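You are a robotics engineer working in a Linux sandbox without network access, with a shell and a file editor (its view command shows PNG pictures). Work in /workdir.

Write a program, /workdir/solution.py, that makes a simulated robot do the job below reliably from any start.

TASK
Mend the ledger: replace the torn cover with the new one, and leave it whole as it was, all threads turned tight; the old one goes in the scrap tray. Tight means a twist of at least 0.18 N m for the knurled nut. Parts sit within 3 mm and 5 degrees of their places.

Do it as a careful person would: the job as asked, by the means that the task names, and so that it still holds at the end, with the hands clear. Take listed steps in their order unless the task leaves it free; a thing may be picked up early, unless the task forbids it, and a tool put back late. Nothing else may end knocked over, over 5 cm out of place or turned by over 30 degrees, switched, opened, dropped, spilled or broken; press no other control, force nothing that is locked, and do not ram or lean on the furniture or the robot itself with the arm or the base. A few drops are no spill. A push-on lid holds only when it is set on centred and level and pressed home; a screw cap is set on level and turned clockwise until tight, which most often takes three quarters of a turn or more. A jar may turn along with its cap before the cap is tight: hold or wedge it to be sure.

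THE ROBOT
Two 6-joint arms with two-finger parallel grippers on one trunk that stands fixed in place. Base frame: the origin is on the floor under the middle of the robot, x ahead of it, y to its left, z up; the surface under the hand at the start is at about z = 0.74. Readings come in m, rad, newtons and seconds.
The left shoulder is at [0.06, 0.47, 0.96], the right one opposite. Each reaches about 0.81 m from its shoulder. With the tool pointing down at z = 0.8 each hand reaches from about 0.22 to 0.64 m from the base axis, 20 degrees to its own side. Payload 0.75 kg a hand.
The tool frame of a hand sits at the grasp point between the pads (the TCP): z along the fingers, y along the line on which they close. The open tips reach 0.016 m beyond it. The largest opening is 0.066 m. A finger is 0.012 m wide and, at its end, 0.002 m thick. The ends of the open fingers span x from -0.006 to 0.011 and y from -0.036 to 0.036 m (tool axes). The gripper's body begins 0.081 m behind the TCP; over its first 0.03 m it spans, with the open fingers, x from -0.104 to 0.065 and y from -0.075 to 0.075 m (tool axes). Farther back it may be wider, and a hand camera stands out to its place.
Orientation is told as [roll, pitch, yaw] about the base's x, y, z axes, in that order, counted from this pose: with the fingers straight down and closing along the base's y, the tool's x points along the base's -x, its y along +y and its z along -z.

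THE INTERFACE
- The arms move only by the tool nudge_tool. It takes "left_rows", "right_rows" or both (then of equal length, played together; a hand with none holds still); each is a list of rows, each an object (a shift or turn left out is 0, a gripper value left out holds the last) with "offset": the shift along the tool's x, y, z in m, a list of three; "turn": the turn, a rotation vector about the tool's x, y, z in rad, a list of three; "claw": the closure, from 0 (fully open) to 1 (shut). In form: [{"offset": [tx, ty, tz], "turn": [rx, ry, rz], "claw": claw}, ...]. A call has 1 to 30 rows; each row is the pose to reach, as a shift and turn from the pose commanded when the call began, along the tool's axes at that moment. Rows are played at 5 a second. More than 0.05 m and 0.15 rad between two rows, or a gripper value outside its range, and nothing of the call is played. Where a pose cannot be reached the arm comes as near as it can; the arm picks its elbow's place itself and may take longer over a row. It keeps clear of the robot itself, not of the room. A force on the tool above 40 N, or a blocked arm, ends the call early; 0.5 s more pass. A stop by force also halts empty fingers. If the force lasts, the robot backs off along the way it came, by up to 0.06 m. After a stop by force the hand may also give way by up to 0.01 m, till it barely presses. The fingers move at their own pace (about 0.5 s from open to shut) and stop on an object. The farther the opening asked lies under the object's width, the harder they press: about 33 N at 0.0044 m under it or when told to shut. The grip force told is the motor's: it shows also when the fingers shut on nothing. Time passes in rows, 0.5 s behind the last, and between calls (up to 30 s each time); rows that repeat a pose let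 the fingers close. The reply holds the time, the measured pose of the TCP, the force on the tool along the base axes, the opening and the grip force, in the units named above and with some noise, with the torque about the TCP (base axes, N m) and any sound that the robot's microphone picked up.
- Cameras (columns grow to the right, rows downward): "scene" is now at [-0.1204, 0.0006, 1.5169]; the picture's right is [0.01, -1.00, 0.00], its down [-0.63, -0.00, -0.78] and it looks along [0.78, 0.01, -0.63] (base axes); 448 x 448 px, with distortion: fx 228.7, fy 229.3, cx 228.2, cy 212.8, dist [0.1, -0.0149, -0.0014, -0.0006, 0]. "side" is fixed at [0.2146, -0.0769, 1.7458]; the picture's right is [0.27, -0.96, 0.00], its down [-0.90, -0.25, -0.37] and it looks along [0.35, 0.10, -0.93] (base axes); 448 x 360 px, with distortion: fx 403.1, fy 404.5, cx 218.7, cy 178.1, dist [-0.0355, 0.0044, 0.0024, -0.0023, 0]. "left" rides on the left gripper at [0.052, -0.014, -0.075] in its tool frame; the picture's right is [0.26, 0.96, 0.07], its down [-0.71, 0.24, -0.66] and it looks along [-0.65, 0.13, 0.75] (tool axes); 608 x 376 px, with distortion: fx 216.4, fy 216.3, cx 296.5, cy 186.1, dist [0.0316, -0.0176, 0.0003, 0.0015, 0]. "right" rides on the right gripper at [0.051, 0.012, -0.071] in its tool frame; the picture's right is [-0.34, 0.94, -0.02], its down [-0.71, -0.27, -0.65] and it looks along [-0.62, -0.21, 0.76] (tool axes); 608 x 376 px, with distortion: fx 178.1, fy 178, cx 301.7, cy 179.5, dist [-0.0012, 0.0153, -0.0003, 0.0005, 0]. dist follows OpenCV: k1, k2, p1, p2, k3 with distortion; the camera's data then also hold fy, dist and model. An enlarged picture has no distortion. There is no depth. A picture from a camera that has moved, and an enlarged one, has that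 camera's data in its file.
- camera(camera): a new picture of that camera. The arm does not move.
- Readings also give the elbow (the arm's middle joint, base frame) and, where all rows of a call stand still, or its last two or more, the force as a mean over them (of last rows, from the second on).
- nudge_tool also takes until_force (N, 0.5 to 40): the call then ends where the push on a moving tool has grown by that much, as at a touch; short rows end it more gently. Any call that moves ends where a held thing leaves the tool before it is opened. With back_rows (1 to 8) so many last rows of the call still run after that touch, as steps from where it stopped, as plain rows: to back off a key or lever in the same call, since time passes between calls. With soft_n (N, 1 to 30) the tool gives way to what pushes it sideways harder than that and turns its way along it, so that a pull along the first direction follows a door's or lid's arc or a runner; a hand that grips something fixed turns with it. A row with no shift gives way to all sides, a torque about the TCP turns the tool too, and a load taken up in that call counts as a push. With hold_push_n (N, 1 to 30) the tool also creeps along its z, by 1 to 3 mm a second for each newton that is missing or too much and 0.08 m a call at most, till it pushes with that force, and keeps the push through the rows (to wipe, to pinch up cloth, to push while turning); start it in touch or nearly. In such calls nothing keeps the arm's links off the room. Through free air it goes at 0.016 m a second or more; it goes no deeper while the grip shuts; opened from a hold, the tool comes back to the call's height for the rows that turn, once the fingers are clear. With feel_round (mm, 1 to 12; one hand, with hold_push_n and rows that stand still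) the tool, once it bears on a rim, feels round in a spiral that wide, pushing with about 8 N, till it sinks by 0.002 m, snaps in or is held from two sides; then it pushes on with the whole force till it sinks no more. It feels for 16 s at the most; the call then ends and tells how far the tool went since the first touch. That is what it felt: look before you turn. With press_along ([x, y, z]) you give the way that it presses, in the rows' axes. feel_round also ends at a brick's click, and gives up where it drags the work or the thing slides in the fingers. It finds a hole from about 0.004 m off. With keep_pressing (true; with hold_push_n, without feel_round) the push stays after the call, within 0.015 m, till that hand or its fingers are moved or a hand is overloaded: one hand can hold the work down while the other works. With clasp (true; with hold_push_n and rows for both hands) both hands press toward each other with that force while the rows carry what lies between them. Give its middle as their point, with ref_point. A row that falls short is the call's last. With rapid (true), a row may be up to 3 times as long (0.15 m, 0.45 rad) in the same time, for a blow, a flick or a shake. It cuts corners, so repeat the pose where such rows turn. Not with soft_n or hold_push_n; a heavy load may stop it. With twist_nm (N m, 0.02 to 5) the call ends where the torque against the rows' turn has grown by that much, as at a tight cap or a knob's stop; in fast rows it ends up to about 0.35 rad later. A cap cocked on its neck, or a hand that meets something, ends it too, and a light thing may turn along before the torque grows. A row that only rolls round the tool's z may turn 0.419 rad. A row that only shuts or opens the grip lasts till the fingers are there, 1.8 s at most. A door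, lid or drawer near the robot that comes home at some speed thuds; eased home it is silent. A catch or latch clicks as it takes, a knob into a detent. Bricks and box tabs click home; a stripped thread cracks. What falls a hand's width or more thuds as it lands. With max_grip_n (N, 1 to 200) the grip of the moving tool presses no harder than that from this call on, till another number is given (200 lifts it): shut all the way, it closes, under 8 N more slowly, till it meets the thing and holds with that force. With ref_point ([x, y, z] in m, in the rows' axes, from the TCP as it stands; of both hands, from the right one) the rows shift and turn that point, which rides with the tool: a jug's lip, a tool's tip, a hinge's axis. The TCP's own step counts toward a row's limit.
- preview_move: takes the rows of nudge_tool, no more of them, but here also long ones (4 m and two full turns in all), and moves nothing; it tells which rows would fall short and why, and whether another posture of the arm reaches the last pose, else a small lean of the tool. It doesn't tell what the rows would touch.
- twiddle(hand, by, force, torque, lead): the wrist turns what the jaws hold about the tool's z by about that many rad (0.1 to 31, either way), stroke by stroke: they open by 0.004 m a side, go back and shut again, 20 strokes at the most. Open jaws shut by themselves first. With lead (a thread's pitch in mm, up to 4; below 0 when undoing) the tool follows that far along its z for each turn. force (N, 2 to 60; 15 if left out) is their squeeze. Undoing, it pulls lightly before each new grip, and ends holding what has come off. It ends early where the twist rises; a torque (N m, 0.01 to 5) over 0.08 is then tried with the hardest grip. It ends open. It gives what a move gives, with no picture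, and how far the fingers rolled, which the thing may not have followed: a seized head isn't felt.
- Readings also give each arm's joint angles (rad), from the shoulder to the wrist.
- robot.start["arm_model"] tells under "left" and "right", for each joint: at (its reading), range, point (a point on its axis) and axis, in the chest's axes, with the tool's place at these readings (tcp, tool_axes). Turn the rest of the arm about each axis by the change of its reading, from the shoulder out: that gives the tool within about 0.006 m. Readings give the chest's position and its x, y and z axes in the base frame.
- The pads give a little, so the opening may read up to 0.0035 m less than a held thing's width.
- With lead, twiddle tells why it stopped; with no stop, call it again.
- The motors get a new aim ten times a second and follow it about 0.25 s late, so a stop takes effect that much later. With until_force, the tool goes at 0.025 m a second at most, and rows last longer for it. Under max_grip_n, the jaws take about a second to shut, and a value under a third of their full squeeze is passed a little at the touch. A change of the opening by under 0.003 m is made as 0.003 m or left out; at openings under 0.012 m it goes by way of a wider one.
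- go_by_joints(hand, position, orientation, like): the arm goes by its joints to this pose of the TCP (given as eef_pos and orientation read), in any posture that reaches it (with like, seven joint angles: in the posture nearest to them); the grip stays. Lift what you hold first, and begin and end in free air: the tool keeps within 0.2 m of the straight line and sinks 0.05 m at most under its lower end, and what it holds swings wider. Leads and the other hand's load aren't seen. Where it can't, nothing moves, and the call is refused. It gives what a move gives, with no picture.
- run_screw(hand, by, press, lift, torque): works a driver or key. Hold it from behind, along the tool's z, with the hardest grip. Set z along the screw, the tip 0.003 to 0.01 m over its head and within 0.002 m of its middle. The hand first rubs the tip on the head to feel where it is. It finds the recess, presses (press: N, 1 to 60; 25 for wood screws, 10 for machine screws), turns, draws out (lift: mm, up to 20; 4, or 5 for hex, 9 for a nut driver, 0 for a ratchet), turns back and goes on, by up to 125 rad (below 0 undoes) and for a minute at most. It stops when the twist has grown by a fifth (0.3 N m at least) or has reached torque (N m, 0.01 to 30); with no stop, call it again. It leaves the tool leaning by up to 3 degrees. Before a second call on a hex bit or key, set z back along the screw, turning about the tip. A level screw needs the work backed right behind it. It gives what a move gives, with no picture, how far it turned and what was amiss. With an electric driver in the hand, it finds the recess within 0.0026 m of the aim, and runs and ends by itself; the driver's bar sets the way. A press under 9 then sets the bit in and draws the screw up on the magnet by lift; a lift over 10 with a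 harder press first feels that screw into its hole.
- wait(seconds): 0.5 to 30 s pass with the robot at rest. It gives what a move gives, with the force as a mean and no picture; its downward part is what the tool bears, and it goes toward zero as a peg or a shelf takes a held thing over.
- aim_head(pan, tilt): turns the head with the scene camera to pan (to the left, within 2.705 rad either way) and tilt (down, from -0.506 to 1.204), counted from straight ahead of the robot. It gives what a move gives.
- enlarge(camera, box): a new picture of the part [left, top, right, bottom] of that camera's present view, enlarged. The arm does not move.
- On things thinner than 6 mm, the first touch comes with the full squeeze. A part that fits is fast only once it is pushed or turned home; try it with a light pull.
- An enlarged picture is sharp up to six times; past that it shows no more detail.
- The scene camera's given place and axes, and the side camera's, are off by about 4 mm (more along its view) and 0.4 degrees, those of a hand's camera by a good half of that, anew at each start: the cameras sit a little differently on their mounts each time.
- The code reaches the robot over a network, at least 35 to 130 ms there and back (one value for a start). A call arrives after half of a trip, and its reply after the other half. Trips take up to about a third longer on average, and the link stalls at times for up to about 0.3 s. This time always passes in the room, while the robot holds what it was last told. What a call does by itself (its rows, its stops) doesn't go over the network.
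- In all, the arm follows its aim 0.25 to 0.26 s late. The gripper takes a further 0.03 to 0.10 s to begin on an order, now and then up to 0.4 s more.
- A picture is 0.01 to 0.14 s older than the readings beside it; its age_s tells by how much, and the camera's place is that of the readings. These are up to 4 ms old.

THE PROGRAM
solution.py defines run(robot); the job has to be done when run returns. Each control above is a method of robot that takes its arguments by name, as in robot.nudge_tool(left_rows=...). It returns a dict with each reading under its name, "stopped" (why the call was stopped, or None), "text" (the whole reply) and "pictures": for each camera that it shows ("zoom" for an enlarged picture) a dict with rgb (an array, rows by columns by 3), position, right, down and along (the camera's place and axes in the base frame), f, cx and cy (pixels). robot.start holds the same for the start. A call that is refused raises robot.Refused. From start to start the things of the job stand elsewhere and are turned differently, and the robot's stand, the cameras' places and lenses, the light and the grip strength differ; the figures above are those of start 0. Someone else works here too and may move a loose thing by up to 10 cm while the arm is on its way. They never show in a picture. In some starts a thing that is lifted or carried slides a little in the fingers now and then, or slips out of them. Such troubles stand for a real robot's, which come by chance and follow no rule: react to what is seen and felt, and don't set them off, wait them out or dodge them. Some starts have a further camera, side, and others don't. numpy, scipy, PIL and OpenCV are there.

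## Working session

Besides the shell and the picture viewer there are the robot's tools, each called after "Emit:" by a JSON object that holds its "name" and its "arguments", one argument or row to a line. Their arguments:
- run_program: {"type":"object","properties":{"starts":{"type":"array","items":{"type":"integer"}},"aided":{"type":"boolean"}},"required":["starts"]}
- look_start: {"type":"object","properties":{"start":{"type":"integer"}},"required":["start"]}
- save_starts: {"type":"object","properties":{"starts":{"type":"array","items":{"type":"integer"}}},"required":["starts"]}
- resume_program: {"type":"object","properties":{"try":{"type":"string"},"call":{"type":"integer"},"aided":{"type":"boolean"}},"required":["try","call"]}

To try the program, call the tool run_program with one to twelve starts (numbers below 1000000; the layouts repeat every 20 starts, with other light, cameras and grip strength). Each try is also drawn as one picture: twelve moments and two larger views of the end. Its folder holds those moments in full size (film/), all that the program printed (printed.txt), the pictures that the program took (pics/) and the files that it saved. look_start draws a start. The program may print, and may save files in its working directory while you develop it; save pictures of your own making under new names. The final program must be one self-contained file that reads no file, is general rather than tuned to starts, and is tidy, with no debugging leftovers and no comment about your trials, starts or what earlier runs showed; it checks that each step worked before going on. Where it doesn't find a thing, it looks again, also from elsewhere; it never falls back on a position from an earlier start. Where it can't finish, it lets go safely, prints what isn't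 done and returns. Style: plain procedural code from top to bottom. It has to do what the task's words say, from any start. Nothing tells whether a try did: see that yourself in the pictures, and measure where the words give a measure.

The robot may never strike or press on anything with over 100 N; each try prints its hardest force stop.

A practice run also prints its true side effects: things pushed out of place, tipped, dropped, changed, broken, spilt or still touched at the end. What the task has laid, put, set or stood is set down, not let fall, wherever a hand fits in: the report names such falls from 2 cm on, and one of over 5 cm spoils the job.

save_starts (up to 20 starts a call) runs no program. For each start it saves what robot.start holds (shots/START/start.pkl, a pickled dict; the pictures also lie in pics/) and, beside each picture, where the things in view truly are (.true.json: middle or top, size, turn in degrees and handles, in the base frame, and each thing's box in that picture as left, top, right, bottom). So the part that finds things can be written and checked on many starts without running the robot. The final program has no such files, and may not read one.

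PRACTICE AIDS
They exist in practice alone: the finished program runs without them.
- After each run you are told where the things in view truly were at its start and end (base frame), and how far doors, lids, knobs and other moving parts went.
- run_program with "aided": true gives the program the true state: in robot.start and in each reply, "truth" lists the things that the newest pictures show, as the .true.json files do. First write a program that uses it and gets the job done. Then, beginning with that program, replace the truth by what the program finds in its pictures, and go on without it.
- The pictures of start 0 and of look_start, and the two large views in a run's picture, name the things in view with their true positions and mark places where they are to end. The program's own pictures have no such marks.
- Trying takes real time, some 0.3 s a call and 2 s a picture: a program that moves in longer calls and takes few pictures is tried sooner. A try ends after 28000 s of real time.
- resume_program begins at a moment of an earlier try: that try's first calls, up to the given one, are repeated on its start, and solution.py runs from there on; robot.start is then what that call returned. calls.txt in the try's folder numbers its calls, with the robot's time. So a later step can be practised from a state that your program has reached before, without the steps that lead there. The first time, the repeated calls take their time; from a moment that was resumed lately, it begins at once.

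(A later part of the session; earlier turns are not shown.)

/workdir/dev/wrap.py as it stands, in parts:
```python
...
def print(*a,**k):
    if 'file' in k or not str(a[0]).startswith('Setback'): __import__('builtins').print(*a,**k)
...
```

```bash
cd /workdir/dev; cat vo.py | head -30; ls ../runs/073_start362/pics | grep png | tail -8; for d in ../runs/07[23]_start*; do echo "$d $(grep -c 'left the tool' $d/printed.txt) $(grep -c 'Not done' $d/printed.txt) $(cmp $d/solution.py ../solution.py && echo same)"; done
python - <<'E'
import numpy as np
# start: back board start (x,y,yaw), back board end (x,y,z,yaw), new cover end, nut heights, torn end, tray top
R={350:((.497,-.111,-98),(.498,-.110,.763,-98),(.498,-.111,.773,-98),(.788,.788),(.540,.142,.748),(.547,.135,.740)),
351:((.452,.029,-85),(.451,.029,.775,-84),(.452,.029,.787,-85),(.803,.803),(.555,.329,.758),(.553,.345,.750)),
352:((.453,-.012,-103),(.455,-.012,.767,-103),(.455,-.012,.777,-103),(.792,.792),(.511,.241,.752),(.511,.241,.744)),
353:((.421,-.034,-76),(.422,-.034,.772,-76),(.422,-.034,.783,-76),(.798,.798),(.408,.249,.755),(.407,.253,.747)),
354:((.423,-.015,-103),(.406,-.029,.775,-111),(.407,-.029,.785,-112),(.8,.8),(.553,.234,.760),(.554,.241,.753)),
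355:((.467,-.163,-142),(.458,-.169,.757,-145),(.459,-.170,.767,-145),(.782,.782),(.524,.179,.742),(.525,.177,.735)),
356:((.449,-.043,-105),(.440,-.051,.776,-107),(.439,-.052,.787,-108),(.804,.804),(.449,.281,.759),(.449,.289,.750)),
357:((.515,-.082,-97),(.517,-.083,.765,-97),(.516,-.083,.776,-97),(.792,.792),(.523,.221,.749),(.518,.233,.741)),
358:((.478,-.204,-116),(.471,-.206,.760,-119),(.471,-.206,.771,-119),(.786,.786),(.462,.156,.744),(.465,.159,.736)),
359:((.423,.062,-93),(.423,.060,.772,-94),(.423,.060,.783,-93),(.798,.798),(.483,.320,.756),(.481,.324,.748)),
360:((.547,-.125,-79),(.549,-.126,.769,-79),(.550,-.126,.781,-79),(.797,.797),(.543,.252,.752),(.544,.266,.743)),
361:((.448,-.148,-113),(.432,-.156,.779,-116),(.432,-.156,.790,-116),(.807,.807),(.492,.238,.761),(.491,.244,.752)),
362:((.519,-.246,-79),(.498,-.256,.775,-89),(.500,-.257,.786,-89),(.802,.802),(.489,.152,.759),(.484,.165,.751)),
363:((.493,-.123,-76),(.495,-.125,.771,-77),(.495,-.125,.782,-77),(.798,.798),(.463,.208,.753),(.462,.215,.745)),
364:((.414,-.066,-82),(.418,-.066,.771,-83),(.418,-.066,.782,-83),(.797,.797),(.437,.419,.756),(.434,.426,.748)),
365:((.462,-.110,-84),(.462,-.111,.761,-84),(.463,-.110,.772,-84),(.788,.788),(.464,.211,.744),(.462,.220,.736)),
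366:((.437,-.030,-74),(.439,-.030,.776,-74),(.439,-.031,.786,-74),(.802,.802),(.568,.313,.759),(.567,.321,.751)),
367:((.436,-.129,-78),(.431,-.135,.759,-83),(.430,-.135,.770,-82),(.786,.786),(.488,.201,.742),(.489,.217,.734)),
368:((.427,-.060,-82),(.430,-.062,.760,-82),(.430,-.063,.771,-82),(.787,.787),(.422,.264,.742),(.417,.276,.734)),
369:((.470,-.127,-96),(.465,-.143,.763,-105),(.465,-.143,.774,-105),(.789,.789),(.536,.219,.747),(.535,.224,.739))}
d=lambda a,b:1000*np.hypot(a[0]-b[0],a[1]-b[1])
for s,(b0,b,c,n,t,tr) in R.items():
    print(s,f"ledger moved {d(b0,b):4.0f} mm {abs(b0[2]-b[3]):2d} deg | cover off {d(b,c):.1f} mm {abs(b[3]-c[3])} deg | nuts over cover {1000*(n[0]-c[2]):.0f},{1000*(n[1]-c[2]):.0f} | torn from tray middle {d(t,tr):3.0f} mm, up {1000*(t[2]-tr[2]):.0f}")
E
```

```text
# vo.py run start : the program's own overview pictures in a row
import sys,glob,cv2,numpy as np,os
d=f'/workdir/runs/{int(sys.argv[1]):03d}_start{sys.argv[2]}/pics/'
F=sorted(glob.glob(d+'*_scene.png'),key=lambda f:int(os.path.basename(f).split('_')[0]))[1:]
T=[]
for f in F:
    im=cv2.imread(f)[150:265,130:370].copy(); cv2.putText(im,os.path.basename(f).split('_')[0],(2,12),0,.45,(0,255,255),1); T.append(im)
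while len(T)%5: T.append(T[0]*0)
cv2.imwrite('/workdir/pics/a.png',np.vstack([np.hstack(T[i:i+5]) for i in range(0,len(T),5)])); print(len(F))
966_zoom.png
974_zoom.png
990_zoom.png
995_scene.png
996_zoom.png
997_zoom.png
998_zoom.png
999_zoom.png
../runs/072_start350 1 0 same
../runs/072_start351 0 0 same
../runs/072_start352 1 0 same
../runs/072_start353 0 0 same
../runs/072_start354 1 0 same
../runs/072_start355 1 0 same
../runs/072_start356 0 0 same
../runs/072_start357 0 0 same
../runs/072_start358 0 0 same
../runs/072_start359 0 0 same
../runs/073_start360 3 0 same
../runs/073_start361 1 0 same
../runs/073_start362 2 0 same
../runs/073_start363 0 0 same
../runs/073_start364 1 0 same
../runs/073_start365 0 0 same
../runs/073_start366 0 0 same
../runs/073_start367 0 0 same
../runs/073_start368 2 0 same
../runs/073_start369 0 0 same
350 ledger moved    1 mm  0 deg | cover off 1.0 mm 0 deg | nuts over cover 15,15 | torn from tray middle  10 mm, up 8
351 ledger moved    1 mm  1 deg | cover off 1.0 mm 1 deg | nuts over cover 16,16 | torn from tray middle  16 mm, up 8
352 ledger moved    2 mm  0 deg | cover off 0.0 mm 0 deg | nuts over cover 15,15 | torn from tray middle   0 mm, up 8
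353 ledger moved    1 mm  0 deg | cover off 0.0 mm 0 deg | nuts over cover 15,15 | torn from tray middle   4 mm, up 8
354 ledger moved   22 mm  8 deg | cover off 1.0 mm 1 deg | nuts over cover 15,15 | torn from tray middle   7 mm, up 7
355 ledger moved   11 mm  3 deg | cover off 1.4 mm 0 deg | nuts over cover 15,15 | torn from tray middle   2 mm, up 7
356 ledger moved   12 mm  2 deg | cover off 1.4 mm 1 deg | nuts over cover 17,17 | torn from tray middle   8 mm, up 9
357 ledger moved    2 mm  0 deg | cover off 1.0 mm 0 deg | nuts over cover 16,16 | torn from tray middle  13 mm, up 8
358 ledger moved    7 mm  3 deg | cover off 0.0 mm 0 deg | nuts over cover 15,15 | torn from tray middle   4 mm, up 8
359 ledger moved    2 mm  1 deg | cover off 0.0 mm 1 deg | nuts over cover 15,15 | torn from tray middle   4 mm, up 8
360 ledger moved    2 mm  0 deg | cover off 1.0 mm 0 deg | nuts over cover 16,16 | torn from tray middle  14 mm, up 9
361 ledger moved   18 mm  3 deg | cover off 0.0 mm 0 deg | nuts over cover 17,17 | torn from tray middle   6 mm, up 9
362 ledger moved   23 mm 10 deg | cover off 2.2 mm 0 deg | nuts over cover 16,16 | torn from tray middle  14 mm, up 8
363 ledger moved    3 mm  1 deg | cover off 0.0 mm 0 deg | nuts over cover 16,16 | torn from tray middle   7 mm, up 8
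364 ledger moved    4 mm  1 deg | cover off 0.0 mm 0 deg | nuts over cover 15,15 | torn from tray middle   8 mm, up 8
365 ledger moved    1 mm  0 deg | cover off 1.4 mm 0 deg | nuts over cover 16,16 | torn from tray middle   9 mm, up 8
366 ledger moved    2 mm  0 deg | cover off 1.0 mm 0 deg | nuts over cover 16,16 | torn from tray middle   8 mm, up 8
367 ledger moved    8 mm  5 deg | cover off 1.0 mm 1 deg | nuts over cover 16,16 | torn from tray middle  16 mm, up 8
368 ledger moved    4 mm  0 deg | cover off 1.0 mm 0 deg | nuts over cover 16,16 | torn from tray middle  13 mm, up 8
369 ledger moved   17 mm  9 deg | cover off 0.0 mm 0 deg | nuts over cover 15,15 | torn from tray middle   5 mm, up 8
```

```bash
cd /workdir/dev; python - <<'E'
import glob,os,cv2,numpy as np
T=[]
for d in sorted(glob.glob('/workdir/runs/07[23]_start*')):
    F=sorted(glob.glob(d+'/pics/*.png'),key=lambda f:int(os.path.basename(f).split('_')[0]))
    k=max(i for i,f in enumerate(F) if f.endswith('scene.png'))
    a,b=cv2.imread(F[k+3]),cv2.imread(F[-1])
    im=np.hstack([cv2.resize(a,(200,200),interpolation=cv2.INTER_AREA),cv2.resize(b,(200,200),interpolation=cv2.INTER_AREA)])
    cv2.putText(im,d.split('start')[1],(3,16),0,.55,(0,255,255),2); T.append(im)
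cv2.imwrite('/workdir/pics/ends_v4.png',np.vstack([np.hstack(T[i:i+4]) for i in range(0,20,4)]))
E
```

```text
(no output)
```

View /workdir/pics/ends_v4.png

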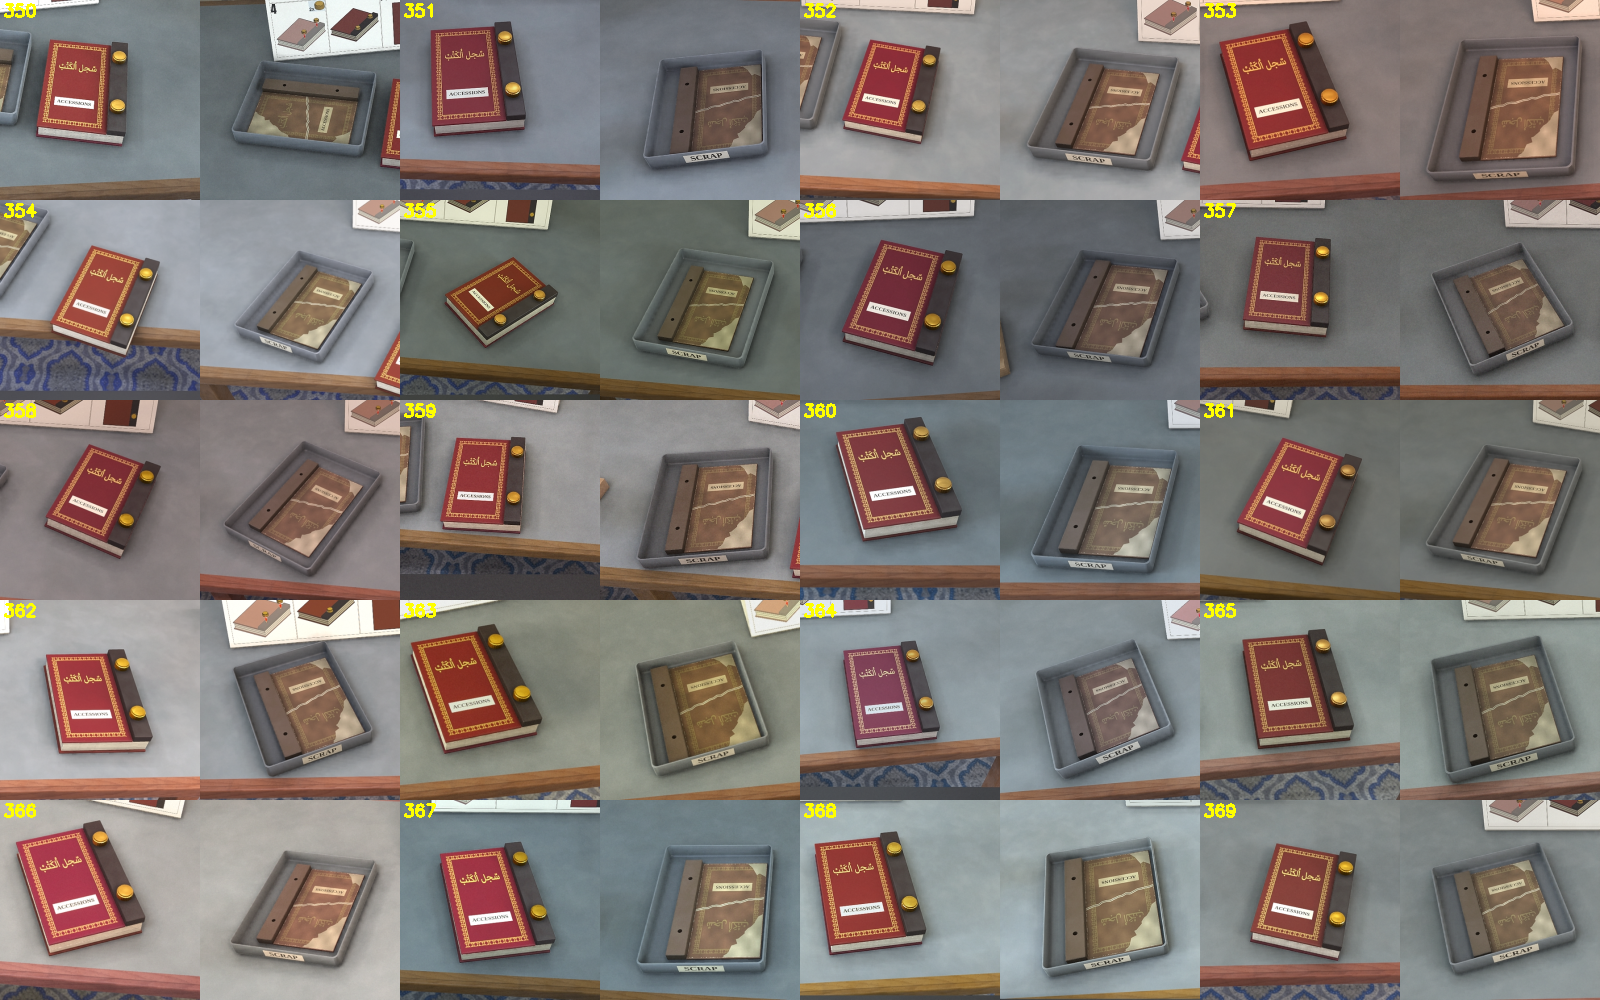

